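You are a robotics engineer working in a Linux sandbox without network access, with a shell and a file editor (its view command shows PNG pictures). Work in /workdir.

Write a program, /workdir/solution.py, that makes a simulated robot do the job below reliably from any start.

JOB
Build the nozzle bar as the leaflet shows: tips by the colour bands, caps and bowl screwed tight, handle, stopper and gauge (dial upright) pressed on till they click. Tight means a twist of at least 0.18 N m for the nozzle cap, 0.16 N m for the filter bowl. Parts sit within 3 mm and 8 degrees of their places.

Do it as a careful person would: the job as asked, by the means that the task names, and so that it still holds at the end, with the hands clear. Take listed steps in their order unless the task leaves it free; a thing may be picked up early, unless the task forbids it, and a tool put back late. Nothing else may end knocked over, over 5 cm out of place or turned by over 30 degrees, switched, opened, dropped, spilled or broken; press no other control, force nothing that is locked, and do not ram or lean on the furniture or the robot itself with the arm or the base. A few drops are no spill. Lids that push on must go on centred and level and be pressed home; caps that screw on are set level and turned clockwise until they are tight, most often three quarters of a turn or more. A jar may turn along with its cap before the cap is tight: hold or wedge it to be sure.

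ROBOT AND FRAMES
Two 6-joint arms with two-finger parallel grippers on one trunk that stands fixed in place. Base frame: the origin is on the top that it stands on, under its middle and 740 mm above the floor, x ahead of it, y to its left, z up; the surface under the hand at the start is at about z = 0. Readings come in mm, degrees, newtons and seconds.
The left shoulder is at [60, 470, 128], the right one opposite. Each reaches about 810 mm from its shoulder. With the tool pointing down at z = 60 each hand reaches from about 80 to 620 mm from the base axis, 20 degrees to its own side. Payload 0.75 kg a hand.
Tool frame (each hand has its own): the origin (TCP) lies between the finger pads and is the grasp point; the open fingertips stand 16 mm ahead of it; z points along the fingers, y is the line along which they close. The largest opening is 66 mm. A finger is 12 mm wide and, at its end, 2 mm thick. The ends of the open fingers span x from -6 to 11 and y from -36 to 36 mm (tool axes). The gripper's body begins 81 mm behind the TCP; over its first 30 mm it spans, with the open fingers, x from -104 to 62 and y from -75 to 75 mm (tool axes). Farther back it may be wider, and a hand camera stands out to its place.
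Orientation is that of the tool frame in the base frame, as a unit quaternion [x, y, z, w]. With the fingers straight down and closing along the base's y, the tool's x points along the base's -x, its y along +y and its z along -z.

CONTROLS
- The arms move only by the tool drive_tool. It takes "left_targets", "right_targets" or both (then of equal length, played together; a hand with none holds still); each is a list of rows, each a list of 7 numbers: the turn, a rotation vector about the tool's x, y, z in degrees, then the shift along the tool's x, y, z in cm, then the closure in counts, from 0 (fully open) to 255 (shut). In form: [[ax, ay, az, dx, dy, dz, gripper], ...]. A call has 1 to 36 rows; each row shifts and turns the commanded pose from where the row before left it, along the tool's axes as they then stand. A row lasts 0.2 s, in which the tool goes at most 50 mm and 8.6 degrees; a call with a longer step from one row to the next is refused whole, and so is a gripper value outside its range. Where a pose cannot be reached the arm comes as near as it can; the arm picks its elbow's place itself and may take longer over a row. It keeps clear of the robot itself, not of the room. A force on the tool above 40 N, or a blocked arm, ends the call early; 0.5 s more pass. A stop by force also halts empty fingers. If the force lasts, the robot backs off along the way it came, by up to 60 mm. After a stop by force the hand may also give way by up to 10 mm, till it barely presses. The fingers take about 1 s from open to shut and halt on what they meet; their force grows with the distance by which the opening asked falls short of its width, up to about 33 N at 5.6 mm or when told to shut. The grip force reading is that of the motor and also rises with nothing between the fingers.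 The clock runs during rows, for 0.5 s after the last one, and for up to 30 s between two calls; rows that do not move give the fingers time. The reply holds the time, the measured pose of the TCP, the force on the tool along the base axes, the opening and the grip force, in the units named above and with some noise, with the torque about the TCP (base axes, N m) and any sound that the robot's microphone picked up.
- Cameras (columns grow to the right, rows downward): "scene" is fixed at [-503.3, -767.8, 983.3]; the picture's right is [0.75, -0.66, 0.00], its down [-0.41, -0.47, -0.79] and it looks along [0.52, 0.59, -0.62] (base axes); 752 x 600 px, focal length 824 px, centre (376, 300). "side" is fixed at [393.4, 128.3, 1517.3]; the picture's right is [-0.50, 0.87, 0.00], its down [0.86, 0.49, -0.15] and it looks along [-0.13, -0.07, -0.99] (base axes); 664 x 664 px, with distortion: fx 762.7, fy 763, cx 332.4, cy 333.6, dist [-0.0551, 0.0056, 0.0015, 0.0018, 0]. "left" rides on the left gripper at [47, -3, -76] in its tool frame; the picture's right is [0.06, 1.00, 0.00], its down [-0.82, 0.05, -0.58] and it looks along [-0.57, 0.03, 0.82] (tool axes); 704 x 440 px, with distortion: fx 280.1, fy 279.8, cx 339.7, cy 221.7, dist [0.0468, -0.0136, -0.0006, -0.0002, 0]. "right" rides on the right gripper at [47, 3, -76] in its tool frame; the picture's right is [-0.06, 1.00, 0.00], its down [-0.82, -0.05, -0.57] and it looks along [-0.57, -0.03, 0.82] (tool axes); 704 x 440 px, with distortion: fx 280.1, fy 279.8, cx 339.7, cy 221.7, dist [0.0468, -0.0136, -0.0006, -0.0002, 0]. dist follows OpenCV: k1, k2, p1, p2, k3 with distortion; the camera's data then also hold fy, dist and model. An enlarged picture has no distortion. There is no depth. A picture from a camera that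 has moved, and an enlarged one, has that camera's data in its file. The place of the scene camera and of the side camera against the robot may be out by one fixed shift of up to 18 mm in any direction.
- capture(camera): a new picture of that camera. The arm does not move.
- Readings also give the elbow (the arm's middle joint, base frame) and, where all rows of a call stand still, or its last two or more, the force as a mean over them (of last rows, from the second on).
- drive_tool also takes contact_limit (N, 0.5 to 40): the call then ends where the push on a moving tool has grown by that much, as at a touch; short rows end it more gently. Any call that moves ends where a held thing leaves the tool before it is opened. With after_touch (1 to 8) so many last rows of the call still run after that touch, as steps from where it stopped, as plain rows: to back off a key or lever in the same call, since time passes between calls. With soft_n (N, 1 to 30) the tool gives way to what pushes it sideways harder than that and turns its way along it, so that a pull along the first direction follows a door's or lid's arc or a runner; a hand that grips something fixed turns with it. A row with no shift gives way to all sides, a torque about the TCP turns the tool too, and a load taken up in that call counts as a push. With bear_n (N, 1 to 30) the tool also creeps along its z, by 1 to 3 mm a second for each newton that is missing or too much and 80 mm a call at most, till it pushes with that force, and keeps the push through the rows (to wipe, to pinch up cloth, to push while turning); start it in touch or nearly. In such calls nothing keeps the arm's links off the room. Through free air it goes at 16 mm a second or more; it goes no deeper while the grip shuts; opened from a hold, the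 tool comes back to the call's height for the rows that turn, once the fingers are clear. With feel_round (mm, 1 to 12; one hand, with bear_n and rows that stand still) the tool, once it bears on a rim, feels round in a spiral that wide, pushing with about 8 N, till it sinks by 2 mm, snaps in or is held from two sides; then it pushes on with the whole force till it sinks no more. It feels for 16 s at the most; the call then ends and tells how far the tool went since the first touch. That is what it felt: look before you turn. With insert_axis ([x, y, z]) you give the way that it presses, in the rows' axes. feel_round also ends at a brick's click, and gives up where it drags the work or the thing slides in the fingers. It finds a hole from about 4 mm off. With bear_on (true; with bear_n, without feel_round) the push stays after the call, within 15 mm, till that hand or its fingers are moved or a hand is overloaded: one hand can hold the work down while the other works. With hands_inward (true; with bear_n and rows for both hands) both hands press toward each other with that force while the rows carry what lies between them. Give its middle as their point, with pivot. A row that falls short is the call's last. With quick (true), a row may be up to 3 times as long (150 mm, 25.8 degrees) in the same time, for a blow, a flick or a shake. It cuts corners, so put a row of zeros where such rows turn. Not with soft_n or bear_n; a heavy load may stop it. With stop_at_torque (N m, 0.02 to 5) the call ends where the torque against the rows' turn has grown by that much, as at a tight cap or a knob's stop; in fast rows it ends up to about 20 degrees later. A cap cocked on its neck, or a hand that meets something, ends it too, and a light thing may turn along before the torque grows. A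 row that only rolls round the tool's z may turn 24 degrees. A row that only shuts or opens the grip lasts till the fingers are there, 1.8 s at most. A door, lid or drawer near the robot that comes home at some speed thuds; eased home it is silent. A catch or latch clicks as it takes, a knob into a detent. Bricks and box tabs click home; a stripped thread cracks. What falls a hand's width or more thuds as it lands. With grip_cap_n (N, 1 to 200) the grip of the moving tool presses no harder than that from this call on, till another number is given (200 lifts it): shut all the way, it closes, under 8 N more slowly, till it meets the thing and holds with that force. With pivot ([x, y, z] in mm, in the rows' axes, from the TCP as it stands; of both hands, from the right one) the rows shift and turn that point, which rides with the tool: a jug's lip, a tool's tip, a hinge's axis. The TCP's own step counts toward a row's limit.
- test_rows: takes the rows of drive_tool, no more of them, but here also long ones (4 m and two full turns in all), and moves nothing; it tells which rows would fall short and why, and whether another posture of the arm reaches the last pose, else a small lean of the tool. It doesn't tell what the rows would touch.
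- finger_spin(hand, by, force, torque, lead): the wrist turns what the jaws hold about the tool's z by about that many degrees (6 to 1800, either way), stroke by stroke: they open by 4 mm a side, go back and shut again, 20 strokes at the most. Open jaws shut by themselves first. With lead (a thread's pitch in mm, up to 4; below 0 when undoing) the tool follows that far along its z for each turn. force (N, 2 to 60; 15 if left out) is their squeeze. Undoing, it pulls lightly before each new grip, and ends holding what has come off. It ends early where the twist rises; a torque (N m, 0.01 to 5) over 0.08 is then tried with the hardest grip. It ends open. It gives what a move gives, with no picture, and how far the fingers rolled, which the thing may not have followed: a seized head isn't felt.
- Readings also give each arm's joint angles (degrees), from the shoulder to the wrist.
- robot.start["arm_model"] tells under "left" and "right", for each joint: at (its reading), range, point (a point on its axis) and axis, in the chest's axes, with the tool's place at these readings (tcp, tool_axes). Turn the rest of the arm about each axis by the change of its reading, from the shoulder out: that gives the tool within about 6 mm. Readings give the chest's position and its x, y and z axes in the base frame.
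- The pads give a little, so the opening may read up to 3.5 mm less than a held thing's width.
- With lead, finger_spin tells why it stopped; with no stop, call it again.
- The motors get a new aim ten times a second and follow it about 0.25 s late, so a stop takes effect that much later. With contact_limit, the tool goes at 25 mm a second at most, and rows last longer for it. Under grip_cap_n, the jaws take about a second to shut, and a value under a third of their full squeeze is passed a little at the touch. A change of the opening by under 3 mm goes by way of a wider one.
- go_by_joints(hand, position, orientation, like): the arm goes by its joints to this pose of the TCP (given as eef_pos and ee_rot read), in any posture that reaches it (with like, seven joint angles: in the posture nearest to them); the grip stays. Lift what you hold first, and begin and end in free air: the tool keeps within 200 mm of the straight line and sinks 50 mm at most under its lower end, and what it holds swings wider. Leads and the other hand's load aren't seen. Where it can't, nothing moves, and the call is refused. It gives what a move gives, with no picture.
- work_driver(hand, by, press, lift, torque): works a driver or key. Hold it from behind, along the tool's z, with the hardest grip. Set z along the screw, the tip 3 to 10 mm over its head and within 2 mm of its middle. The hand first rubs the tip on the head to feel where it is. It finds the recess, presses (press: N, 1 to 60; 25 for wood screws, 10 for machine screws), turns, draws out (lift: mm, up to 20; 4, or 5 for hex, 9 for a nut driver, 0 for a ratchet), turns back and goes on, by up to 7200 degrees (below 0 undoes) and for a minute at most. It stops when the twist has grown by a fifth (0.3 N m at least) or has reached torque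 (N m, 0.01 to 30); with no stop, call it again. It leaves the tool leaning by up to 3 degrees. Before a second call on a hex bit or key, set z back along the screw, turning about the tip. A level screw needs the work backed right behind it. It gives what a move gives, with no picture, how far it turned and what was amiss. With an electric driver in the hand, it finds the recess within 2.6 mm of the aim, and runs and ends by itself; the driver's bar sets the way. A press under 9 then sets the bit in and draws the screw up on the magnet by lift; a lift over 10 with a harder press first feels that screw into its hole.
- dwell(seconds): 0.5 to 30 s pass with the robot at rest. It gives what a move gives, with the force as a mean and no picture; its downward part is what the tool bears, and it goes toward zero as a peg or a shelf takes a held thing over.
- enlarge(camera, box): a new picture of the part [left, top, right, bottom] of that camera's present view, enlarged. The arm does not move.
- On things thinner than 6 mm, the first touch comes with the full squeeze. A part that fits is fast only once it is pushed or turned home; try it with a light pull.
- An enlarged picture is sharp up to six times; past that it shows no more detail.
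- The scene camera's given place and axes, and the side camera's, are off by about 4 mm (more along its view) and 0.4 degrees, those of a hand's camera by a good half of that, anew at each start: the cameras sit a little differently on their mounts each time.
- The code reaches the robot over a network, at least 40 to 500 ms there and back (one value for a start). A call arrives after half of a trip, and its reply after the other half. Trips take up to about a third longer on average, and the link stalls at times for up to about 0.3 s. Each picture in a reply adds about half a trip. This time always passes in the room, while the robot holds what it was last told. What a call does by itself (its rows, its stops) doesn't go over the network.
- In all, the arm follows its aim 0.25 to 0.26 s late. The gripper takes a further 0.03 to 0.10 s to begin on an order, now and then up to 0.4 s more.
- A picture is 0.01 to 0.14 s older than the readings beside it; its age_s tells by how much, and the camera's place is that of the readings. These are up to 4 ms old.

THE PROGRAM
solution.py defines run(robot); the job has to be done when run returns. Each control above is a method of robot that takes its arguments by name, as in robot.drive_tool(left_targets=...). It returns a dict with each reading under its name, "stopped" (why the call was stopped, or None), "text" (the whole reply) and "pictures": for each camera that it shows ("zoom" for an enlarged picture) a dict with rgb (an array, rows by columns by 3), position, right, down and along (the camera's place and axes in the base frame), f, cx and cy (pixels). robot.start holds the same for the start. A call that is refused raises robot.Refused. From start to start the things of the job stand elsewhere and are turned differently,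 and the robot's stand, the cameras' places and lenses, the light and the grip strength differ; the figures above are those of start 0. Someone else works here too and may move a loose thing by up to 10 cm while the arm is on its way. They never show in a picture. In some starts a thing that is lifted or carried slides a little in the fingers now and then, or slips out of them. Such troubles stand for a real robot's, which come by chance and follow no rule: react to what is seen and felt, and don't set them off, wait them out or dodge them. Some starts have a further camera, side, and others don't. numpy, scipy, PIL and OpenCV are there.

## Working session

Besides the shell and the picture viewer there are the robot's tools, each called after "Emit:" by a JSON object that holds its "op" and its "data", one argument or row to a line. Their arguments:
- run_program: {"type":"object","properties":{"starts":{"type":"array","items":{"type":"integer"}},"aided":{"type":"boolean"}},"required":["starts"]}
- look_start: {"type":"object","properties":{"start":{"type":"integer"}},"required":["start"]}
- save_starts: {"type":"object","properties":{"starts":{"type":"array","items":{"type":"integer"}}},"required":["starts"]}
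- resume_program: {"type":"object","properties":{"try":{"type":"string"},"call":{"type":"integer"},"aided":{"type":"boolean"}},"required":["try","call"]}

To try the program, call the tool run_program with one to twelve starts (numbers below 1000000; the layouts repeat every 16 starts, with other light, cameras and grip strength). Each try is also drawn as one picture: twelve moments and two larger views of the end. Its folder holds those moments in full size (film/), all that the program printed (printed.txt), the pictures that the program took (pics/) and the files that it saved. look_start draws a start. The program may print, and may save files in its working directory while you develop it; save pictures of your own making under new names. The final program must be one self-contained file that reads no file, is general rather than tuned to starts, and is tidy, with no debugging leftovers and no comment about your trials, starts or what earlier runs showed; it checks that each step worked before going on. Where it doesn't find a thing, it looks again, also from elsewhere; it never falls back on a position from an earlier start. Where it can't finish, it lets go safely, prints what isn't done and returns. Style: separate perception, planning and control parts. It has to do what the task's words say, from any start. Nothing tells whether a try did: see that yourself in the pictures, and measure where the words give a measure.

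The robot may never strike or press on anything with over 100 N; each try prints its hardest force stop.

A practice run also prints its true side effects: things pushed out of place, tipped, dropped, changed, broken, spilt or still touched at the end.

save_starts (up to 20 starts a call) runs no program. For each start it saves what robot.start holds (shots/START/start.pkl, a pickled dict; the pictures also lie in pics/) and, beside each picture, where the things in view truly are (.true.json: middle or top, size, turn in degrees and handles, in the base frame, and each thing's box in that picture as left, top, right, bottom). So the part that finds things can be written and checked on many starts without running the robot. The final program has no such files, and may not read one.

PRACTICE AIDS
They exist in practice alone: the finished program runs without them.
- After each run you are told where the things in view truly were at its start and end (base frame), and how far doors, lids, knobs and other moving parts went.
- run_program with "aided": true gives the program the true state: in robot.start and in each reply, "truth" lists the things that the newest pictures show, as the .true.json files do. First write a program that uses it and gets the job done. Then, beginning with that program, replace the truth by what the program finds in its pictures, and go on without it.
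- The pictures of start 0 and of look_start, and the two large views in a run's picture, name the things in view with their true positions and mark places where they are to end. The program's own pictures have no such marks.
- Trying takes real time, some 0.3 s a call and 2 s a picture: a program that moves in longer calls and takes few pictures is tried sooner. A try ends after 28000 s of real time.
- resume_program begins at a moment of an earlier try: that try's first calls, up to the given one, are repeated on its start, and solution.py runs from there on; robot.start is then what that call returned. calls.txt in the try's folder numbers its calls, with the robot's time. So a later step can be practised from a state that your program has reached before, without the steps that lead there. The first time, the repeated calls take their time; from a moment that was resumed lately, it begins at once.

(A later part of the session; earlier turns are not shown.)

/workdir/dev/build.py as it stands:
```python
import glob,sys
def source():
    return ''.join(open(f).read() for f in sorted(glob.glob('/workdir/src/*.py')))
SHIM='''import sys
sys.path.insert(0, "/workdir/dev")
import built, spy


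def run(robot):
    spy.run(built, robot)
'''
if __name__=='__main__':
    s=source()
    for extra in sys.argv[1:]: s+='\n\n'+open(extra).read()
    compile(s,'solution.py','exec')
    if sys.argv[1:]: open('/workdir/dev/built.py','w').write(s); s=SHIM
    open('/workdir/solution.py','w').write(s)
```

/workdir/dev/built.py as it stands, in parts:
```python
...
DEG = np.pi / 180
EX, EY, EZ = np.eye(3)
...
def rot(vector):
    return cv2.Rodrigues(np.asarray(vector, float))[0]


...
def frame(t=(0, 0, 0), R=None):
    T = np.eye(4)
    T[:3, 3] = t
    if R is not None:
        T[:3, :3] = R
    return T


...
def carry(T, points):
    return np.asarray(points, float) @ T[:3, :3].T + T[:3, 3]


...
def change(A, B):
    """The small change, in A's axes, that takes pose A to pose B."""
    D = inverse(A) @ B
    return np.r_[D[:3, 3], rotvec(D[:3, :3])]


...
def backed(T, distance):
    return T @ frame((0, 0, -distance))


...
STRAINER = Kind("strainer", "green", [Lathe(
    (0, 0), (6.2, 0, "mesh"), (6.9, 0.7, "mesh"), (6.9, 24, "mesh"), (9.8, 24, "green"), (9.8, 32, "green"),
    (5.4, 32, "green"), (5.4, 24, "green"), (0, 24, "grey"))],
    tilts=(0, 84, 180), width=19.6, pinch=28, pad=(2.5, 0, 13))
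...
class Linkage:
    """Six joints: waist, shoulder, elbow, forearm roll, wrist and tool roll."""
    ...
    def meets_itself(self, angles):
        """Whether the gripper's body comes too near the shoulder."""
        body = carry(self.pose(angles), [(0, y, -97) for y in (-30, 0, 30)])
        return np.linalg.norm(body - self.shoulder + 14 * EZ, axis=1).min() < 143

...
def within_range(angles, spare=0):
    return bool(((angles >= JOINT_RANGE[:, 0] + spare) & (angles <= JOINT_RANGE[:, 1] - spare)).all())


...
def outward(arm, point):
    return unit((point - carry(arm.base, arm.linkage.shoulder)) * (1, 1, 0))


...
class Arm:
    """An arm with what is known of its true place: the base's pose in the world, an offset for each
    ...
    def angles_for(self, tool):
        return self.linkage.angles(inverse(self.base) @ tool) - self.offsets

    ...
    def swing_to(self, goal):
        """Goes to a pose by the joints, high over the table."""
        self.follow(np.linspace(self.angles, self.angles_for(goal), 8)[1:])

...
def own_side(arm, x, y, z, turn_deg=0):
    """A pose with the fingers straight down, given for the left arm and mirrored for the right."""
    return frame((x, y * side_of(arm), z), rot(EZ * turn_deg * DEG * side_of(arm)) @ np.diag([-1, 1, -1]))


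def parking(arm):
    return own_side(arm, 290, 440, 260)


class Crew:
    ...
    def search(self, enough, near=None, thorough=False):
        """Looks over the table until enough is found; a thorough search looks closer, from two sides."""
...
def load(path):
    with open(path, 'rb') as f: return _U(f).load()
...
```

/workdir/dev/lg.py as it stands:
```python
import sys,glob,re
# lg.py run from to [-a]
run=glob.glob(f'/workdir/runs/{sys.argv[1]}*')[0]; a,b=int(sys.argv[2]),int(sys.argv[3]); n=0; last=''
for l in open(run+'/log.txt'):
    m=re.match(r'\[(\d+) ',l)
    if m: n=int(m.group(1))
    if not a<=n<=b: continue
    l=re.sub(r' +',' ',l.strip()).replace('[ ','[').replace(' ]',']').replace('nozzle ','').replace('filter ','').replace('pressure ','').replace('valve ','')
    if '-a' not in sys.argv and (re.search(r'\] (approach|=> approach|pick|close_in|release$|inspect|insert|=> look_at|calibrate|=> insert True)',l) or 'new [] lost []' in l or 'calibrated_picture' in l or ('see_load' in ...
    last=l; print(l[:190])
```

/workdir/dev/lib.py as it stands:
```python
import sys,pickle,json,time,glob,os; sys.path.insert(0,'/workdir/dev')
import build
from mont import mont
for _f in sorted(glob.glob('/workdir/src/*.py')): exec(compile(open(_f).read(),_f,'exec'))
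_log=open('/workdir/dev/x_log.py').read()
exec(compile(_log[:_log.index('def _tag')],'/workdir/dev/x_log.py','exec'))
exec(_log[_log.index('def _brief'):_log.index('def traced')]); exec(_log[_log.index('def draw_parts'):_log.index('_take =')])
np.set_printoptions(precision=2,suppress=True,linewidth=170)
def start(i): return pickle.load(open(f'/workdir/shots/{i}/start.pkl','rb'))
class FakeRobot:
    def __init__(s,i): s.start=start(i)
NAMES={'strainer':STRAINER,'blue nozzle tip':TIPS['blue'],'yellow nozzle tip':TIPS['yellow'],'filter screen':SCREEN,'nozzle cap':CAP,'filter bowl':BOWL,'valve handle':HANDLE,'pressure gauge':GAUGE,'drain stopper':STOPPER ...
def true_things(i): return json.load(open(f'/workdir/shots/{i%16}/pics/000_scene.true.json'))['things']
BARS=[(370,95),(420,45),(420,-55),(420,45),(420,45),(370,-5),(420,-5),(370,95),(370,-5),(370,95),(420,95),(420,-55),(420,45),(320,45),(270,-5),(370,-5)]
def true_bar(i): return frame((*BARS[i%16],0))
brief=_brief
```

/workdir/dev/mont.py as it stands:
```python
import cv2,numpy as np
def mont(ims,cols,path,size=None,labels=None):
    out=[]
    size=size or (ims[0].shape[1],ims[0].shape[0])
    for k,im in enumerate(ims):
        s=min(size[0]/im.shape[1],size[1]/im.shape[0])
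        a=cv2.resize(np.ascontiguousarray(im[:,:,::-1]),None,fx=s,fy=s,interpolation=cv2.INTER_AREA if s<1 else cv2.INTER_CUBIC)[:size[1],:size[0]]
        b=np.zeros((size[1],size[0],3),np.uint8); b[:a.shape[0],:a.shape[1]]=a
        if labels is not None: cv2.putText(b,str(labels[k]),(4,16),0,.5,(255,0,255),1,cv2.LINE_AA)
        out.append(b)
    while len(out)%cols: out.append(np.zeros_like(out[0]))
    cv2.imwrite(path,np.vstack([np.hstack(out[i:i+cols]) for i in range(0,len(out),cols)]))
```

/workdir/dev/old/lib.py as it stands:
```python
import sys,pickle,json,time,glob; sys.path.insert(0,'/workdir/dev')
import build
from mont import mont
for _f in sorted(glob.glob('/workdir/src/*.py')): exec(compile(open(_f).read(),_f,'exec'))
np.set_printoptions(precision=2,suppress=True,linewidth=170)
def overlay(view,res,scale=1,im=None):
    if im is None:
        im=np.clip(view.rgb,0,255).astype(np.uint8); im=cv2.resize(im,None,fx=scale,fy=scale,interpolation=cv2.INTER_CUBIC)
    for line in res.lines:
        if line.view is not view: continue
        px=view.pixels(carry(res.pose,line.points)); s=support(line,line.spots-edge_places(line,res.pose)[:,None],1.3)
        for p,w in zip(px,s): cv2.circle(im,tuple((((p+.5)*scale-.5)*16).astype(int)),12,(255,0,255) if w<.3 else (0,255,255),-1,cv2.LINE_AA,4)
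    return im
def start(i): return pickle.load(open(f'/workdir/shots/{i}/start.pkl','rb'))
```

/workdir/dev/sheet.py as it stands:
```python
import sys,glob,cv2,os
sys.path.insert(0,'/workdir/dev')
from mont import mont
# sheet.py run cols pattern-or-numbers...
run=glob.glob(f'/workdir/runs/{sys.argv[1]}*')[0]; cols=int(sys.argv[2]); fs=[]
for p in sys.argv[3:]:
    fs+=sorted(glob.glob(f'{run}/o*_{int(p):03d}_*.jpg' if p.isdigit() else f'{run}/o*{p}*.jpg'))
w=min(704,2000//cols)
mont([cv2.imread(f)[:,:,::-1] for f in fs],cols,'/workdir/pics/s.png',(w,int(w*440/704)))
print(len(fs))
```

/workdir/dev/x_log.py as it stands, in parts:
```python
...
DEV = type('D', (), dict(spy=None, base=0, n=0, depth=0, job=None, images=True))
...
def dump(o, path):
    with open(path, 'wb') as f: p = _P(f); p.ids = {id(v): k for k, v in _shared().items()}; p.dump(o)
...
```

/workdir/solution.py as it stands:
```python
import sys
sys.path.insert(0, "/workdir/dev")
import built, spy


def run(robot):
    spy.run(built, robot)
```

View /workdir/pics/s.png

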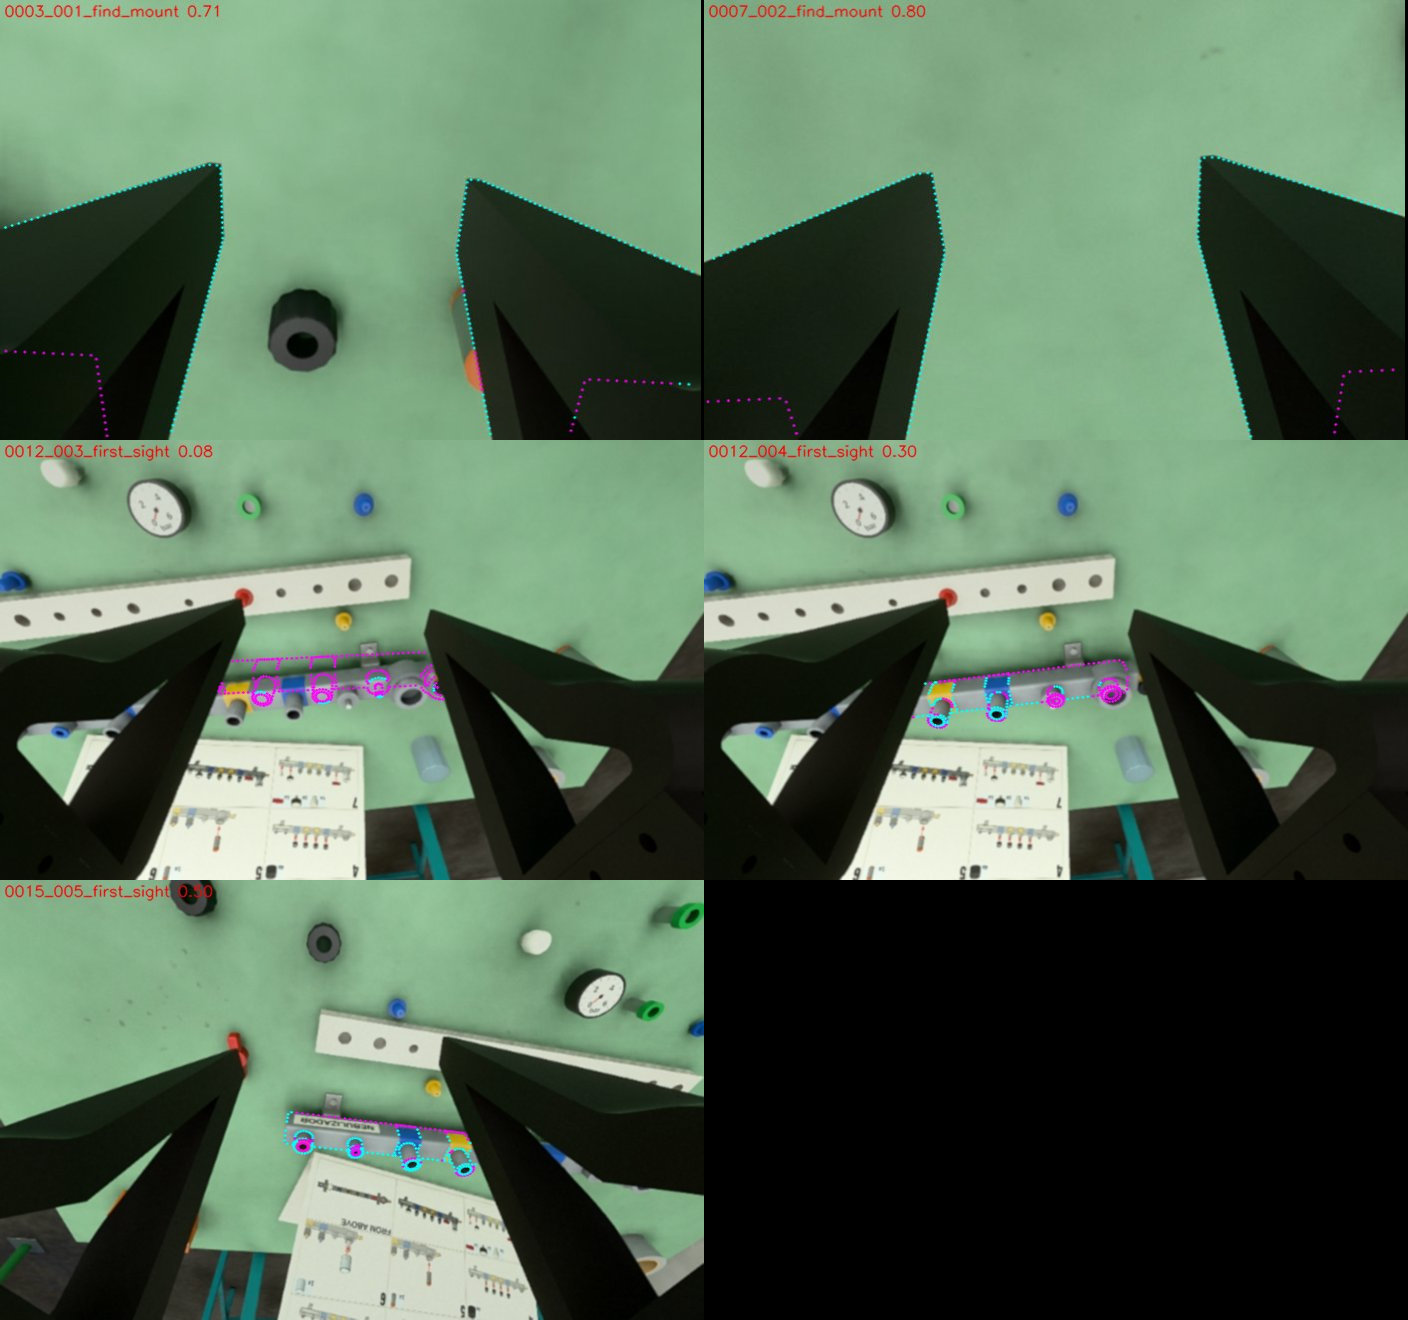

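```bash
cd /workdir && python3 dev/lg.py 023_start46 118 185 -a | cut -c1-200; grep -E "choose_grasp" runs/023_start46/log.txt | sed -n 4,50p | awk '{print $1,$4,$5,$6,$7,$8}' | tr '\n' ';'
```

```text
[118 191] grip F [1. 1.9 0.1] z 40.8 open 18.3
[118 191] => close_in strainer@[329.4 -152.1 0.6] t0.5 y0.0
[120 193] fit 090_see_load score 0.51 n 202 chg [0.5 0.5 -0. 1.2 -0.7 -0.]
[120 193] fit 091_see_load score 0.51 n 204 chg [0.5 0.5 0. 1.3 -0.8 0.]
[120 193] choose_placing P(True [260. -55. 54.] t0.0 y-31.0 c0.3)
[120 193] insert strainer 3 [260. -55. 54.] t0.0 y-31.0
[120 193] move right [263. -54.5 136.2] t179.0 y-176.3 strainer@[2.4 0.1 40.3] t179.0 y-145.2
[122 196] fit 092_see_load score 0.31 n 205 chg [-0.1 -0. 0. -0. 0.1 0.]
[122 196] fit 093_see_load score 0.31 n 205 chg [-0.1 -0. 0. -0. 0.1 0.]
[122 196] fit 094_sight_socket score 0.55 n 939 chg [1.5 -0.9 0.3 -0.1 -0.3 0.]
[123 198] settle miss [0.4 -0. -0.9] F [0.1 0. 0.9]
[124 198] fit 095_see_load score 0.32 n 206 chg [-0. -0.1 0. -0.1 0. -0.]
[124 198] fit 096_see_load score 0.32 n 206 chg [-0. -0.1 0.1 -0.1 -0. -0.]
[124 198] fit 097_sight_socket score 0.55 n 931 chg [1.8 -0.9 0.2 -0.1 -0.4 -0.]
[124 198] settle miss [0.5 0.1 -1.1] F [0.1 0. 0.9]
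[127 203] fit 098_see_load score 0.34 n 167 chg [-0.1 -0.1 0. -0.2 0.3 0.]
[127 203] fit 099_see_load score 0.34 n 168 chg [-0.4 -0.2 0.1 -0.3 0.7 0.]
[127 203] fit 100_sight_socket score 0.52 n 723 chg [2. -0.7 0.4 -0.1 -0.4 -0.1]
[127 203] => insert True
[127 203] release
[129 206] => release strainer@[261. -55.7 56.1] t0.2 y-31.1
[129 206] inspect right strainer 3 strainer@[261. -55.7 56.1] t0.2 y-31.1
[130 206] fit 101_inspect score 0.56 n 889 chg [1.2 -1. 0.1 -0.1 -0.3 -0.]
[130 206] fit 102_inspect score 0.43 n 157 chg [-0.3 0.5 -0.3 -0.2 -0. 0.]
[130 206] fit 103_inspect score 0.43 n 157 chg [-0.2 0.1 -2.1 -0.5 -0.2 -0.]
[130 206] ==== ADVANCE strainer 4 try 1
[130 206] pick strainer@[124.3 -382.7 0.2] t0.1 y-0.0 strainer 4
[130 206] approach strainer@[124.3 -382.7 0.2] t0.1 y-0.0 function
[130 206] choose_grasp G(right lean13 w20 o35 c1.8)
[130 206] move right [137.4 -372.5 89.] t167.0 y-141.7 None
[133 212] fit 104_calibrated_picture score 0.47 n 56 chg [0.1 0.2 0.7 0. -0.1 0.1]
[133 212] stock 105 0.5s 14 new [] lost []
[134 212] examine 106 strainer@[126.4 -386.5 0.3] t0.6 y-0.0 moved [0.2 0.1 0.6]
[134 212] choose_grasp G(right lean14 w20 o35 c1.6)
[134 212] => approach (strainer@[126.4 -386.5 0.3] t0.6 y-0.0, G(right lean14 w20 o35 c1.6))
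[134 212] close_in strainer@[126.4 -386.5 0.3] t0.6 y-0.0 G(right lean14 w20 o35 c1.6)
[137 215] fit 107_pinpoint score 0.51 n 156 chg [-0. -0.5 0.1 0. 0. 0.]
[138 216] settle miss [-0.7 -0.3 -1.8] F [-0.5 -1.3 0.8]
strainer 4: the fingers haven't got the strainer as they should
[140 218] recover strainer 4
[142 221] look_at [124.3 -382.7 0.] 170
[142 221] move right [113.1 -402.2 170.] t180.0 y-120.0 None
[145 225] fit 108_calibrated_picture score 0.47 n 401 chg [0.4 0.5 0.5 0.2 0. -0.1]
[145 225] calibrate right base [-9.6 -15.2 0.9] t0.0 y-0.3 off [0.2 -0.1 -0.4 0.4 -0.4 1.5]
[145 225] stock 109 0.4s 14 new [] lost []
[145 225] ==== ADVANCE strainer 4 try 2
[145 225] pick strainer@[126.4 -386.5 0.3] t0.6 y-0.0 strainer 4
[145 225] approach strainer@[126.4 -386.5 0.3] t0.6 y-0.0 function
[145 225] choose_grasp G(right lean18 w20 o35 c2.3)
[145 225] move right [128.7 -364.9 87.5] t162.0 y-98.6 None
[148 229] fit 110_calibrated_picture score 0.00 n 0 chg [0. 0. 0. 0. 0. 0.]
[148 229] stock 111 0.1s 14 new [] lost []
[149 229] examine 112 strainer@[125.5 -387.4 0.3] t0.2 y0.0 moved [-0.8 -0.9 0.]
[149 229] choose_grasp G(right lean18 w20 o35 c2.2)
[149 229] => approach (strainer@[125.5 -387.4 0.3] t0.2 y0.0, G(right lean18 w20 o35 c2.2))
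[149 229] close_in strainer@[125.5 -387.4 0.3] t0.2 y0.0 G(right lean18 w20 o35 c2.2)
[152 232] fit 113_pinpoint score 0.43 n 131 chg [0.1 0.1 -0.1 -0. -0.1 -0.]
[153 233] settle miss [0.5 -0.4 -3.9] F [-0.9 0. 2.3]
strainer 4: the fingers haven't got the strainer as they should
[155 235] recover strainer 4
[157 238] look_at [126.2 -386.5 0.] 170
[157 238] move right [148.7 -386.5 170.] t180.0 y-0.0 None
[160 244] fit 114_calibrated_picture score 0.00 n 0 chg [0. 0. 0. 0. 0. 0.]
[160 244] stock 115 0.2s 14 new [] lost []
[160 244] ==== ADVANCE strainer 4 try 3
[160 244] pick strainer@[125.5 -387.4 0.3] t0.2 y0.0 strainer 4
[160 244] approach strainer@[125.5 -387.4 0.3] t0.2 y0.0 function
[160 244] choose_grasp G(right lean31 w20 o35 c4.5)
[160 244] move right [159.8 -383.6 81.1] t149.0 y-173.3 None
[163 252] fit 116_calibrated_picture score 0.00 n 0 chg [0. 0. 0. 0. 0. 0.]
[163 252] stock 117 0.1s 14 new [] lost []
[164 252] examine 118 strainer@[125.4 -386.9 0.6] t0.4 y-0.0 moved [0.1 0.5 0.2]
[164 252] choose_grasp G(right lean31 w20 o35 c3.7)
[164 252] => approach (strainer@[125.4 -386.9 0.6] t0.4 y-0.0, G(right lean31 w20 o35 c3.7))
[164 252] close_in strainer@[125.4 -386.9 0.6] t0.4 y-0.0 G(right lean31 w20 o35 c3.7)
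[167 255] fit 119_pinpoint score 0.29 n 143 chg [0.3 0. 0.1 -0. 0. 0.]
[173 260] settle miss [-6.3 -1.6 -19.3] F [0.8 -0.4 1.5]
strainer 4: the fingers haven't got the strainer as they should
[175 262] recover strainer 4
[177 265] look_at [125.5 -387.4 0.] 170
[177 265] move right [125.5 -364.9 170.] t180.0 y90.0 None
[180 271] fit 120_calibrated_picture score 0.00 n 0 chg [0. 0. 0. 0. 0. 0.]
[180 271] stock 121 0.0s 14 new [] lost []
[180 271] ==== ADVANCE strainer 4 try 4
[180 271] pick strainer@[125.4 -386.9 0.6] t0.4 y-0.0 strainer 4
[180 271] approach strainer@[125.4 -386.9 0.6] t0.4 y-0.0 function
[180 271] choose_grasp G(right lean13 w20 o35 c8.2)
[180 271] move right [139. -377.2 89.4] t167.0 y-143.2 None
[183 278] fit 122_calibrated_picture score 0.39 n 48 chg [-0.9 0.2 0.2 -0. -0. 0.2]
[183 278] stock 123 0.0s 14 new [] lost []
[184 278] examine 124 strainer@[126. -387.1 0.4] t0.4 y-0.0 moved [0.4 -0.2 -0.2]
[184 278] choose_grasp G(right lean13 w20 o35 c7.7)
[184 278] => approach (strainer@[126. -387.1 0.4] t0.4 y-0.0, G(right lean13 w20 o35 c7.7))
[184 278] close_in strainer@[126. -387.1 0.4] t0.4 y-0.0 G(right lean13 w20 o35 c7.7)
[78 G(left lean0 w20 o35 c0.0);[105 G(right lean0 w20 o35 c0.0);[110 G(right lean0 w20 o35 c0.1);[130 G(right lean13 w20 o35 c1.8);[134 G(right lean14 w20 o35 c1.6);[145 G(right lean18 w20 o35 c2.3);[149 G(right lean18 w20 o35 c2.2);[160 G(right lean31 w20 o35 c4.5);[164 G(right lean31 w20 o35 c3.7);[180 G(right lean13 w20 o35 c8.2);[184 G(right lean13 w20 o35 c7.7);[195 G(right lean18 w20 o35 c8.9);[199 G(right lean18 w20 o35 c8.2);[210 G(right lean38 w20 o35 c5.2);[214 G(right lean37 w20 o35 c4.7);[230 G(right lean37 w20 o35 c6.3);[235 G(right lean38 w20 o35 c4.7);[251 G(right lean31 w20 o35 c10.3);[255 G(right lean31 w20 o35 c9.8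);[271 G(right lean13 w20 o35 c14.2);[275 G(right lean13 w20 o35 c13.6);[286 G(right lean18 w20 o35 c14.9);[290 G(right lean18 w20 o35 c14.2);[301 G(right lean38 w20 o35 c11.3);[305 G(right lean37 w20 o35 c10.7);[321 G(right lean52 w20 o35 c7.1);[326 G(right lean25 w20 o35 c4.2);[330 G(right lean52 w20 o35 c6.9);[333 G(right lean53 w20 o35 c6.4);[341 G(right lean52 w20 o35 c7.1);[345 G(right lean53 w20 o35 c6.4);[348 G(right lean53 w20 o35 c6.4);[351 G(right lean53 w20 o35 c6.4);[359 G(right lean52 w20 o35 c7.1);[363 G(right lean53 w20 o35 c6.4);[366 G(right lean53 w20 o35 c6.4);[369 G(right lean53 w20 o35 c6.4);[385 G(right lean32 w20 o35 c16.4);[389 G(right lean38 w20 o35 c11.5);[392 G(right lean38 w20 o35 c10.7);[408 G(right lean31 w20 o35 c16.3);[412 G(right lean31 w20 o35 c15.8);[428 G(right lean13 w20 o35 c20.2);[432 G(right lean13 w20 o35 c19.6);[445 G(right lean18 w20 o35 c20.9);[449 G(right lean18 w20 o35 c20.2);[460 G(right lean38 w20 o35 c17.2);
```

```bash
cd /workdir && sed -n '134,142p;150,156p' runs/023_start46/calls.txt | cut -c1-420; ls runs/023_start46/pics | sed -n 1,5p; python3 dev/sheet.py 023_start46 3 106 107 113 118 119 124; grep -n "keeps clear\|robot itself" -r dev/x_reach.py | head; cat dev/x_reach.py
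```

```text
134 212.3 s enlarge
135 213.7 s drive_tool
136 214.9 s drive_tool
137 214.9 s enlarge
138 216.2 s drive_tool
139 217.2 s drive_tool
140 218.2 s drive_tool
141 219.2 s drive_tool
142 221.2 s drive_tool
150 230.6 s drive_tool
151 231.8 s drive_tool
152 231.8 s enlarge
153 232.9 s drive_tool
154 233.7 s drive_tool
155 234.7 s drive_tool
156 235.7 s drive_tool
000_left.json
000_left.png
000_right.json
000_right.png
000_scene.json
6

def run(robot):
    DEV.spy = robot; arm = Arm(robot, 'right'); print(' ', robot.start['arm_model']['right']['range'])
    left = Arm(robot, 'left'); left.swing_to(own_side(left, 100, 300, 260))
    for q0 in ((61.6, 45, 42, 10.6, 55.2, -17), (50, 42, 42, 0, 96, -17)):
        q0 = np.array(q0) * DEG
        arm.follow(np.linspace(arm.angles, q0, 8)[1:])
        for e in (38, 35, 33, 31, 30, 29, 28, 27, 26, 24, 20, 26, 30, 34):
            q = q0 + np.array([0, .5, -1, 0, .5, 0]) * (42 - e) * DEG
            arm.follow([q], 12.)
            print(' ', e, arm.angles / DEG, 'miss', arm.miss(arm.pose(q), (0, 0, 0)), [l for l in arm.reply['text'].splitlines() if not l.startswith(('left', 'right', 'time', 'chest'))])
```

View /workdir/pics/s.png

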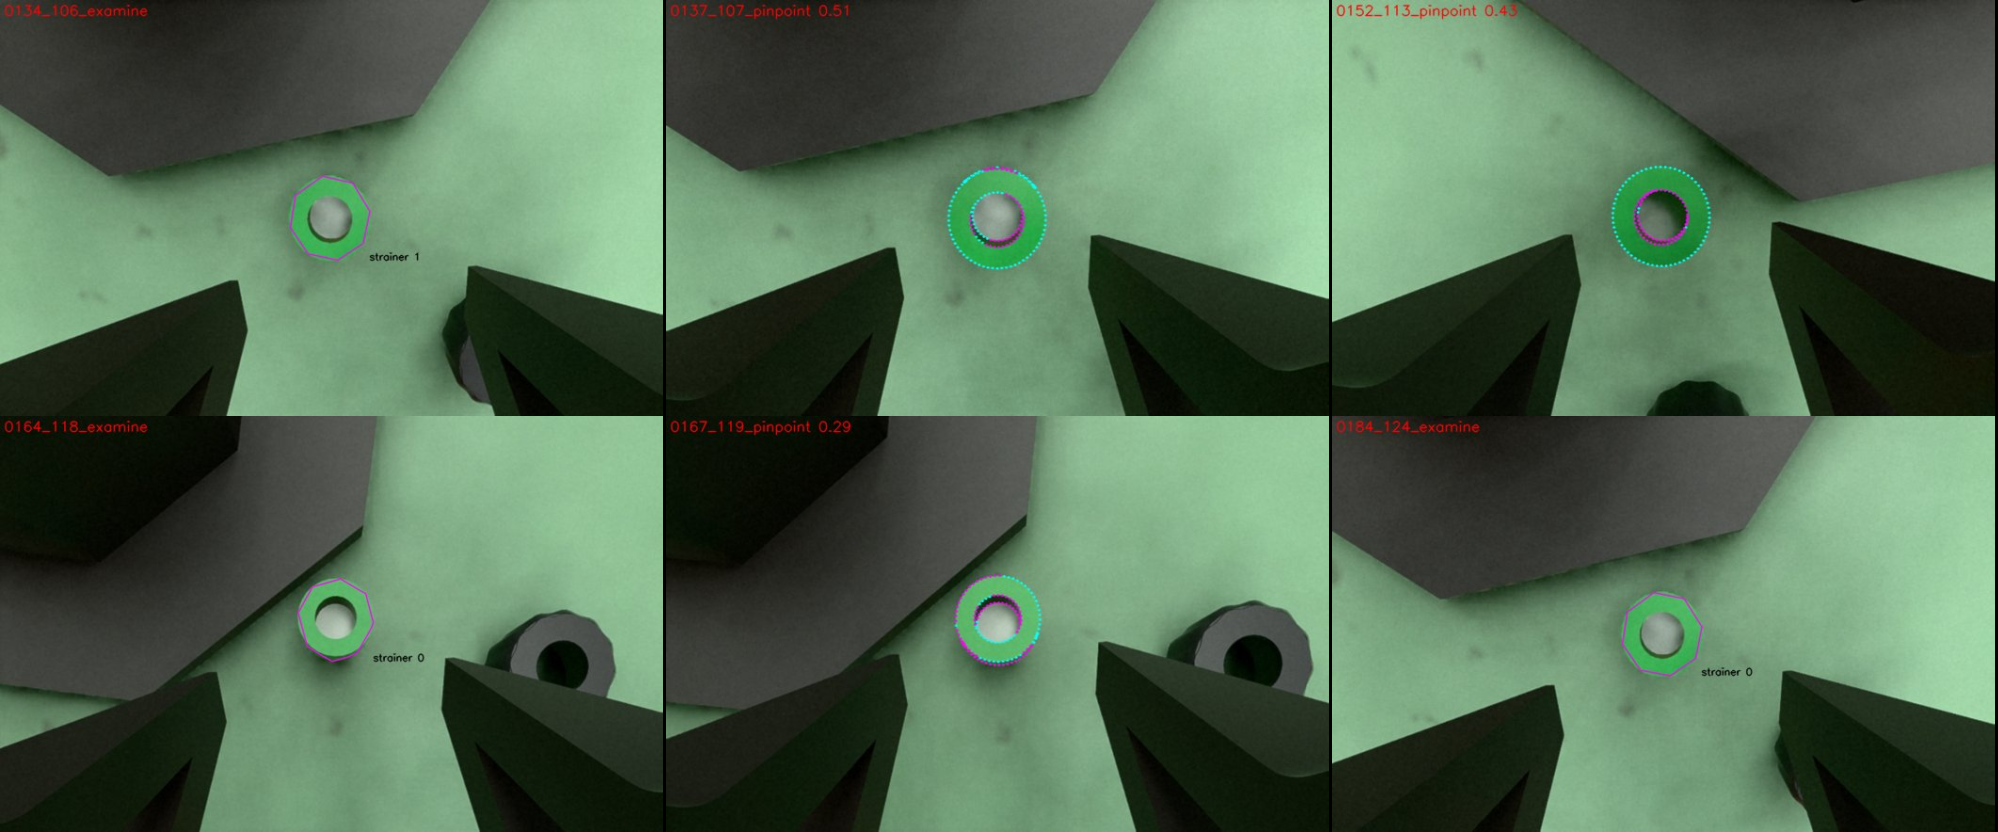

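```bash
cd /workdir && cat > dev/x_self.py <<'EOF'

def run(robot):
    DEV.spy = robot; arm = Arm(robot, 'right'); left = Arm(robot, 'left'); left.swing_to(parking(left))
    arm.swing_to(own_side(arm, 200, 320, 150))
    def row(A, B):
        s = change(A, B); return [*map(float, s[3:] / DEG), *map(float, s[:3] / 10), 100]
    data = []; shown = 0
    P = np.array([135, -372, 28.]); out = outward(arm, P)
    for turn in np.arange(-180, 180, 15):
        line = ''
        for pitch in (-45, -38, -31, -24, -18, -13, -6, 0, 6, 13, 18, 24, 31, 38, 45):
            closing = rot(EZ * turn * DEG) @ np.cross(EZ, out); along = rot(closing * pitch * DEG) @ -EZ
            R = np.c_[np.cross(closing, along), closing, along]; T = frame(P - R @ STRAINER.pad, R)
            q = arm.angles_for(T)
            if not within_range(q): line += ' '; continue
            U = backed(T, 60)
            r = robot.test_rows(right_targets=[row(arm.tool, U), row(U, T)])
            if shown < 6 and (shown == 0 or 'short' in r['text']): print(' ', turn, pitch, {k: v for k, v in r.items() if k != 'pictures'}); shown += 1
            data.append((turn, pitch, T, q, r['text']))
        
    pickle.dump(data, open('self.pkl', 'wb'))
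EOF
python3 dev/build.py dev/x_log.py dev/x_self.py
```

```text
(no output)
```

Emit:
{"op": "run_program", "data": {
  "starts": [46]
}}

```text
start 46: the program ran to its end; ended at 28 s after 308 calls; force stops 0; side effects: none; picture: runs/024_start46/film.png
truly, at the start (base frame, mm): strainer middle [236.0, 384.0, 16.0], turned 110.0 degrees; strainer middle [322.0, 266.0, 16.0], turned -68.0 degrees; strainer middle [135.0, -372.0, 16.0], turned -59.0 degrees; strainer middle [338.0, -137.0, 16.0], turned -45.0 degrees; blue nozzle tip middle [50.0, 149.0, 13.0], turned 178.0 degrees; blue nozzle tip middle [68.0, -156.0, 13.0], turned 88.0 degrees; yellow nozzle tip middle [107.0, 116.0, 13.0], turned 51.0 degrees; yellow nozzle tip middle [70.0, -94.0, 13.0], turned -128.0 degrees; filter screen middle [6.0, 192.0, 29.0], turned 139.0 degrees; nozzle cap middle [158.0, 289.0, 12.0], turned 53.0 degrees; nozzle cap middle [92.0, 333.0, 12.0], turned -76.0 degrees; nozzle cap middle [-14.0, -263.0, 12.0], turned 168.0 degrees; nozzle cap middle [138.0, -309.0, 12.0], turned -27.0 degrees; filter bowl middle [374.0, 398.0, 30.0], turned 87.0 degrees; valve handle middle [209.0, -309.0, 8.0], turned 126.0 degrees; pressure gauge middle [218.0, -73.0, 15.0], turned 77.0 degrees
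truly, at the end (base frame, mm): strainer middle [236.0, 384.0, 16.0], turned 110.0 degrees; strainer middle [322.0, 266.0, 16.0], turned -68.0 degrees; strainer middle [135.0, -372.0, 16.0], turned -59.0 degrees; strainer middle [338.0, -137.0, 16.0], turned -45.0 degrees; blue nozzle tip middle [50.0, 149.0, 13.0], turned 178.0 degrees; blue nozzle tip middle [68.0, -156.0, 13.0], turned 88.0 degrees; yellow nozzle tip middle [107.0, 116.0, 13.0], turned 51.0 degrees; yellow nozzle tip middle [70.0, -94.0, 13.0], turned -128.0 degrees; filter screen middle [6.0, 192.0, 29.0], turned 139.0 degrees; nozzle cap middle [158.0, 289.0, 12.0], turned 53.0 degrees; nozzle cap middle [92.0, 333.0, 12.0], turned -76.0 degrees; nozzle cap middle [-14.0, -263.0, 12.0], turned 168.0 degrees; nozzle cap middle [138.0, -309.0, 12.0], turned -27.0 degrees; filter bowl middle [374.0, 398.0, 30.0], turned 87.0 degrees; valve handle middle [209.0, -309.0, 8.0], turned 126.0 degrees; pressure gauge middle [218.0, -73.0, 15.0], turned 77.0 degrees
04:43:45 real 76 cpu 1 {'drive_tool': '2 5s sim 5', 'test_rows': '306 71s sim 0'}
```

```bash
cd /workdir && head -8 runs/024_start46/log.txt | cut -c1-700; cd dev; python3 - <<'EOF'
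from lib import *
import re,collections
D=pickle.load(open('../runs/024_start46/self.pkl','rb'))
c=collections.Counter(re.sub(r'-?[\d.]+','N',d[4]) for d in D)
for k,v in c.most_common(12): print(v,k[:500])
EOF
```

```text
  -165 -6 {'stopped': None, 'text': "right hand would fall short: row 2 (row 2: the arm would meet the robot's body; short by 8.0 mm and 0.0 degrees; no clear posture reaches the last pose from here; it does with the tool turned by [-14.0, -6.0, 1.0] degrees about the base axes)", 'right hand would fall short': "row 2 (row 2: the arm would meet the robot's body; short by 8.0 mm and 0.0 degrees; no clear posture reaches the last pose from here; it does with the tool turned by [-14.0, -6.0, 1.0] degrees about the base axes)"}
  -165 0 {'stopped': None, 'text': "right hand would fall short: row 2 (row 2: the arm would meet the robot's body; short by 35.0 mm and 0.0 degrees; no clear posture reaches the last pose from here; it does with the tool turned by [-14.0, 6.0, 0.0] degrees about the base axes)", 'right hand would fall short': "row 2 (row 2: the arm would meet the robot's body; short by 35.0 mm and 0.0 degrees; no clear posture reaches the last pose from here; it does with the tool turned by [-14.0, 6.0, 0.0] degrees about the base axes)"}
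  -165 6 {'stopped': None, 'text': "right hand would fall short: row 2 (row 2: the arm would meet the robot's body; short by 57.0 mm and 0.0 degrees; no clear posture reaches the last pose from here; it does with the tool turned by [-28.0, -11.0, -2.0] degrees about the base axes)", 'right hand would fall short': "row 2 (row 2: the arm would meet the robot's body; short by 57.0 mm and 0.0 degrees; no clear posture reaches the last pose from here; it does with the tool turned by [-28.0, -11.0, -2.0] degrees about the base axes)"}
  -165 13 {'stopped': None, 'text': "right hand would fall short: row 1, 2 (row 1: the arm would meet the robot's body; short by 8.0 mm and 8.0 degrees; no clear posture reaches the last pose from here; it does with the tool turned by [-28.0, 11.0, 0.0] degrees about the base axes)", 'right hand would fall short': "row 1, 2 (row 1: the arm would meet the robot's body; short by 8.0 mm and 8.0 degrees; no clear posture reaches the last pose from here; it does with the tool turned by [-28.0, 11.0, 0.0] degrees about the base axes)"}
  -165 18 {'stopped': None, 'text': "right hand would fall short: row 1, 2 (row 1: the arm would meet the robot's body; short by 10.0 mm and 10.0 degrees; no clear posture reaches the last pose from here)", 'right hand would fall short': "row 1, 2 (row 1: the arm would meet the robot's body; short by 10.0 mm and 10.0 degrees; no clear posture reaches the last pose from here)"}
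  -165 24 {'stopped': None, 'text': "right hand would fall short: row 1, 2 (row 1: the arm would meet the robot's body; short by 22.0 mm and 20.0 degrees; no clear posture reaches the last pose from here)", 'right hand would fall short': "row 1, 2 (row 1: the arm would meet the robot's body; short by 22.0 mm and 20.0 degrees; no clear posture reaches the last pose from here)"}
143 right hand would fall short: row N, N (row N: the arm would meet the robot's body; short by N mm and N degrees; no clear posture reaches the last pose from here)
94 right hand would fall short: row N (row N: the arm would meet the robot's body; short by N mm and N degrees; no clear posture reaches the last pose from here)
24 right hand would fall short: row N, N (row N: joint N at its end (N is at the shoulder); short by N mm and N degrees; no clear posture reaches the last pose from here)
21 right hand would fall short: row N (row N: the arm would meet the robot's body; short by N mm and N degrees; no clear posture reaches the last pose from here; it does with the tool turned by [N, N, N] degrees about the base axes)
21 every row is in reach
3 right hand would fall short: row N, N (row N: the arm would meet the robot's body; short by N mm and N degrees; no clear posture reaches the last pose from here; it does with the tool turned by [N, N, N] degrees about the base axes)
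```

```bash
cd /workdir/dev; python3 - <<'EOF'
from lib import *
import re,collections
D=pickle.load(open('../runs/024_start46/self.pkl','rb'))
L=Linkage((60,-470,128),False)
tab=collections.defaultdict(dict)
for turn,pitch,T,q,t in D:
    m=re.search(r'\(row (\d): (.*?); short by ([\d.]+)',t)
    s='ok' if not m else ('%s%.0f'%('a' if m.group(1)=='1' else '',float(m.group(3))) if 'body' in m.group(2) else 'J')
    tab[turn][pitch]=s+('' if L.meets_itself(q) else '*')
P=(-45,-38,-31,-24,-18,-13,-6,0,6,13,18,24,31,38,45)
print('     '+''.join('%6d'%p for p in P))
for turn in tab: print('%5d'%turn+''.join('%6s'%tab[turn].get(p,'') for p in P))
for turn,pitch,T,q,t in D:
    if 'every' in t: print(turn,pitch,(q/DEG).round(),T[:3,0].round(2),T[:3,2].round(2))
print(start(14)['arm_model']['right'])
EOF
```

```text
        -45   -38   -31   -24   -18   -13    -6     0     6    13    18    24    31    38    45
 -165                                         8    35    57    a8   a10   a22                  
 -150               ok*   ok*    4*    14    30    48    60    a6   a11   a20   a31            
 -135   12*   14*   16*    21    30    43    59    60    61    a6   a11   a18   a29   a40   a54
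 -120   25*   29*    35    45    58    61    61    61    61    a5   a10   a16   a26   a38   a49
 -105    49    53    59    a6    a7    a6    61    59    61    a7   a11   a17   a25   a34   a42
  -90   a21   a21   a19   a15    a9    a6    61    61    61    a6    a9   a14   a21   a26   a29
  -75   a40   a31   a22   a14    a8    a6    61    60    61    a4    a7   a11   a14   a15  a15*
  -60   a43   a33   a24   a16   a10    a6    61    60    61    62    a6    a8   a6*   61*   53*
  -45   a53   a43   a31   a21   a10    a7    61    60    61    61    61   60*   47*   37*   35*
  -30               a38   a23   a11    a7    61    60    60    60   45*   32*   27*   24*   22*
  -15                     a19   a11    a7    61    60    38   18*   14*   14*   11*   10*    9*
    0                     a21   a13    a7    59    29    ok   ok*   ok*   ok*   ok*   ok*   ok*
   15                     a13    a7    61    27     7    ok   ok*   ok*   ok*   ok*   ok*   ok*
   30               a23   a14    a9    a5    61    56    21     5   ok*   ok*   ok*   ok*   ok*
   45   a43   a33   a23   a13    a8    a5    60    59    59    43    30   22*   16*   14*   13*
   60   a31   a24   a17   a11    a7    a3    60    59    60    60    59    49   39*   32*   29*
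   75   a27   a20   a15   a10    a6    a3    58    57    58    60    a3    a3    60    54   49*
   90   a23   a18   a13    a8    a5    a2    60    58    60    a3    a8   a11   a13   a15   a14
  105   a18   a16   a11    a7    a4    a2    61    60    61    a3    a9   a18   a25   a31   a36
  120   53*   a5*    a7    a7    a4    a2    60    59    61    a4   a10   a20   a35   a44   a52
  135    J*    J*    J*     J     J     J     J     J     J     J     J     J   a58   a68   a76
  150                J*    J*    J*     J     J     J     J     J     J   a44   a54            
  165                                         J     J     J   a20   a30   a38                  
-150 -31 [ 67.  -7. 145.  -9.  73. 169.] [ 0.11  0.85 -0.52] [-0.07 -0.51 -0.86]
-150 -24 [ 65. -14. 148.  -8.  69. 166.] [ 0.12  0.91 -0.41] [-0.05 -0.4  -0.91]
0 6 [ 53. -29. 156.  -0.  59.  -0.] [-0.6  -0.79  0.1 ] [-0.06 -0.08 -0.99]
0 13 [ 53. -22. 152.   0.  63.   0.] [-0.59 -0.77  0.22] [-0.14 -0.18 -0.97]
0 18 [ 53. -17. 149.  -0.  65.  -0.] [-0.58 -0.76  0.31] [-0.19 -0.25 -0.95]
0 24 [ 53. -11. 146.  -0.  69.  -0.] [-0.56 -0.73  0.41] [-0.25 -0.32 -0.91]
0 31 [ 53.  -5. 143.  -0.  73.  -0.] [-0.52 -0.68  0.52] [-0.31 -0.41 -0.86]
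0 38 [ 53.   1. 139.   0.  77.   0.] [-0.48 -0.63  0.62] [-0.37 -0.49 -0.79]
0 45 [ 53.   7. 136.   0.  81.  -0.] [-0.43 -0.56  0.71] [-0.43 -0.56 -0.71]
15 6 [ 55. -29. 156.  -2.  59. -12.] [-0.38 -0.92  0.1 ] [-0.04 -0.1  -0.99]
15 13 [ 57. -22. 152.  -3.  63.  -9.] [-0.37 -0.9   0.22] [-0.09 -0.21 -0.97]
15 18 [ 58. -17. 150.  -3.  65.  -8.] [-0.36 -0.88  0.31] [-0.12 -0.29 -0.95]
15 24 [ 59. -11. 147.  -4.  69.  -7.] [-0.35 -0.84  0.41] [-0.16 -0.38 -0.91]
15 31 [ 60.  -5. 143.  -4.  73.  -6.] [-0.33 -0.79  0.52] [-0.2  -0.48 -0.86]
15 38 [ 60.   1. 140.  -5.  77.  -5.] [-0.3  -0.73  0.62] [-0.23 -0.57 -0.79]
15 45 [ 61.   7. 137.  -5.  81.  -4.] [-0.27 -0.65  0.71] [-0.27 -0.65 -0.71]
30 18 [ 63. -18. 150.  -7.  65. -16.] [-0.12 -0.94  0.31] [-0.04 -0.31 -0.95]
30 24 [ 65. -12. 148.  -8.  68. -13.] [-0.12 -0.91  0.41] [-0.05 -0.4  -0.91]
30 31 [ 67.  -6. 144.  -8.  72. -11.] [-0.11 -0.85  0.52] [-0.07 -0.51 -0.86]
30 38 [ 68.   0. 141.  -9.  76.  -9.] [-0.1  -0.78  0.62] [-0.08 -0.61 -0.79]
30 45 [ 69.   6. 138. -10.  80.  -8.] [-0.09 -0.7   0.71] [-0.09 -0.7  -0.71]
{'at': [0.19, -2.59, 0.0, 81.57, -0.12, 102.25, -0.32], 'range': [[-175.0, 175.0], [-104.0, 70.0], [0.0, 0.0], [2.0, 178.0], [-175.0, 175.0], [-105.0, 126.0], [-175.0, 175.0]], 'point': [[60.0, -470.0, -48.0], [60.0, -470.0, 0.0], [60.0, -470.0, 0.0], [105.9, -469.8, 302.4], [302.2, -469.2, 340.7], [400.4, -468.8, 359.8], [398.2, -469.1, 255.1]], 'axis': [[0.0, 0.0, 1.0], [-0.0034, 1.0, 0.0], [0.0, 0.0, 0.0], [-0.0034, 1.0, 0.0], [0.9815, 0.0033, 0.1912], [-0.003, 1.0, -0.002], [-0.0214, -0.0021, -0.9998]], 'slides': [False, False, False, False, False, False, False], 'tcp': [396.2, -469.3, 160.1], 'tool_axes': [[-0.9998, -0.0078, 0.0206], [-0.0078, 1.0, -0.0019], [-0.0206, -0.0021, -0.9998]]}
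```

```bash
cd /workdir/dev; cat > t_self.py <<'EOF'
from lib import *
import re,collections
from scipy.optimize import least_squares
D=pickle.load(open('../runs/024_start46/self.pkl','rb'))
B=[];OK=[]
for turn,pitch,T,q,t in D:
    m=re.search(r'\(row (\d): (.*?); short by ([\d.]+) mm and ([\d.]+)',t)
    if not m: OK.append(T)
    elif m.group(1)=='2' and 'body' in m.group(2) and float(m.group(3))<58 and float(m.group(4))<1: B.append((turn,pitch,backed(T,float(m.group(3)))))
S=np.array([60,-470,0.])
def dist(T,p):
    h,z0,x0,z1,R=p[:5]
    pts=carry(T,[(x0,y,z0) for y in np.linspace(-h,h,41)])
    d=pts-S; d[:,2]=np.maximum(d[:,2]-z1,0)
    return np.linalg.norm(d,axis=1).min()-R
for p0 in ([50,-97,0,114,120],[70,-110,0,150,100]):
    r=least_squares(lambda p:[dist(T,p) for _,_,T in B],p0,loss='soft_l1'); print(r.x,np.std(r.fun),np.abs(r.fun).max(),len(B),min(dist(T,r.x) for T in OK))
print([(t,p,round(e,1)) for (t,p,_),e in zip(B,r.fun) if abs(e)>2])
EOF
python3 t_self.py; grep -n "meets_itself" -B3 -A3 old/* -r | head -5
```

```text
[ 11.82  27.     3.74  51.31 119.84] 3.6341967685915693 11.221450809377515 55 -11.556536704422143
[ 11.77  28.12   3.81 142.88 119.48] 3.6777963436294048 11.054078696026153 55 -11.931451916897885
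[(np.int64(-165), 0, np.float64(2.7)), (np.int64(-150), -18, np.float64(-3.5)), (np.int64(-135), -45, np.float64(-5.1)), (np.int64(-135), -38, np.float64(-3.8)), (np.int64(-135), -31, np.float64(-2.9)), (np.int64(-105), -45, np.float64(2.1)), (np.int64(-60), 45, np.float64(9.8)), (np.int64(-45), 31, np.float64(7.9)), (np.int64(-45), 38, np.float64(5.6)), (np.int64(-45), 45, np.float64(6.1)), (np.int64(-30), 18, np.float64(5.8)), (np.int64(-30), 24, np.float64(3.6)), (np.int64(-30), 31, np.float64(3.0)), (np.int64(-30), 38, np.float64(2.5)), (np.int64(-30), 45, np.float64(2.1)), (np.int64(-15), 6, np.float64(2.5)), (np.int64(-15), 38, np.float64(-2.7)), (np.int64(-15), 45, np.float64(-3.8)), (np.int64(0), 0, np.float64(2.6)), (np.int64(30), 0, np.float64(-2.7)), (np.int64(30), 6, np.float64(-2.1)), (np.int64(30), 13, np.float64(-4.7)), (np.int64(45), 24, np.float64(-2.9)), (np.int64(45), 31, np.float64(-4.6)), (np.int64(45), 38, np.float64(-5.4)), (np.int64(45), 45, np.float64(-5.9)), (np.int64(75), 0, np.float64(-7.8)), (np.int64(120), -45, np.float64(11.1))]
```

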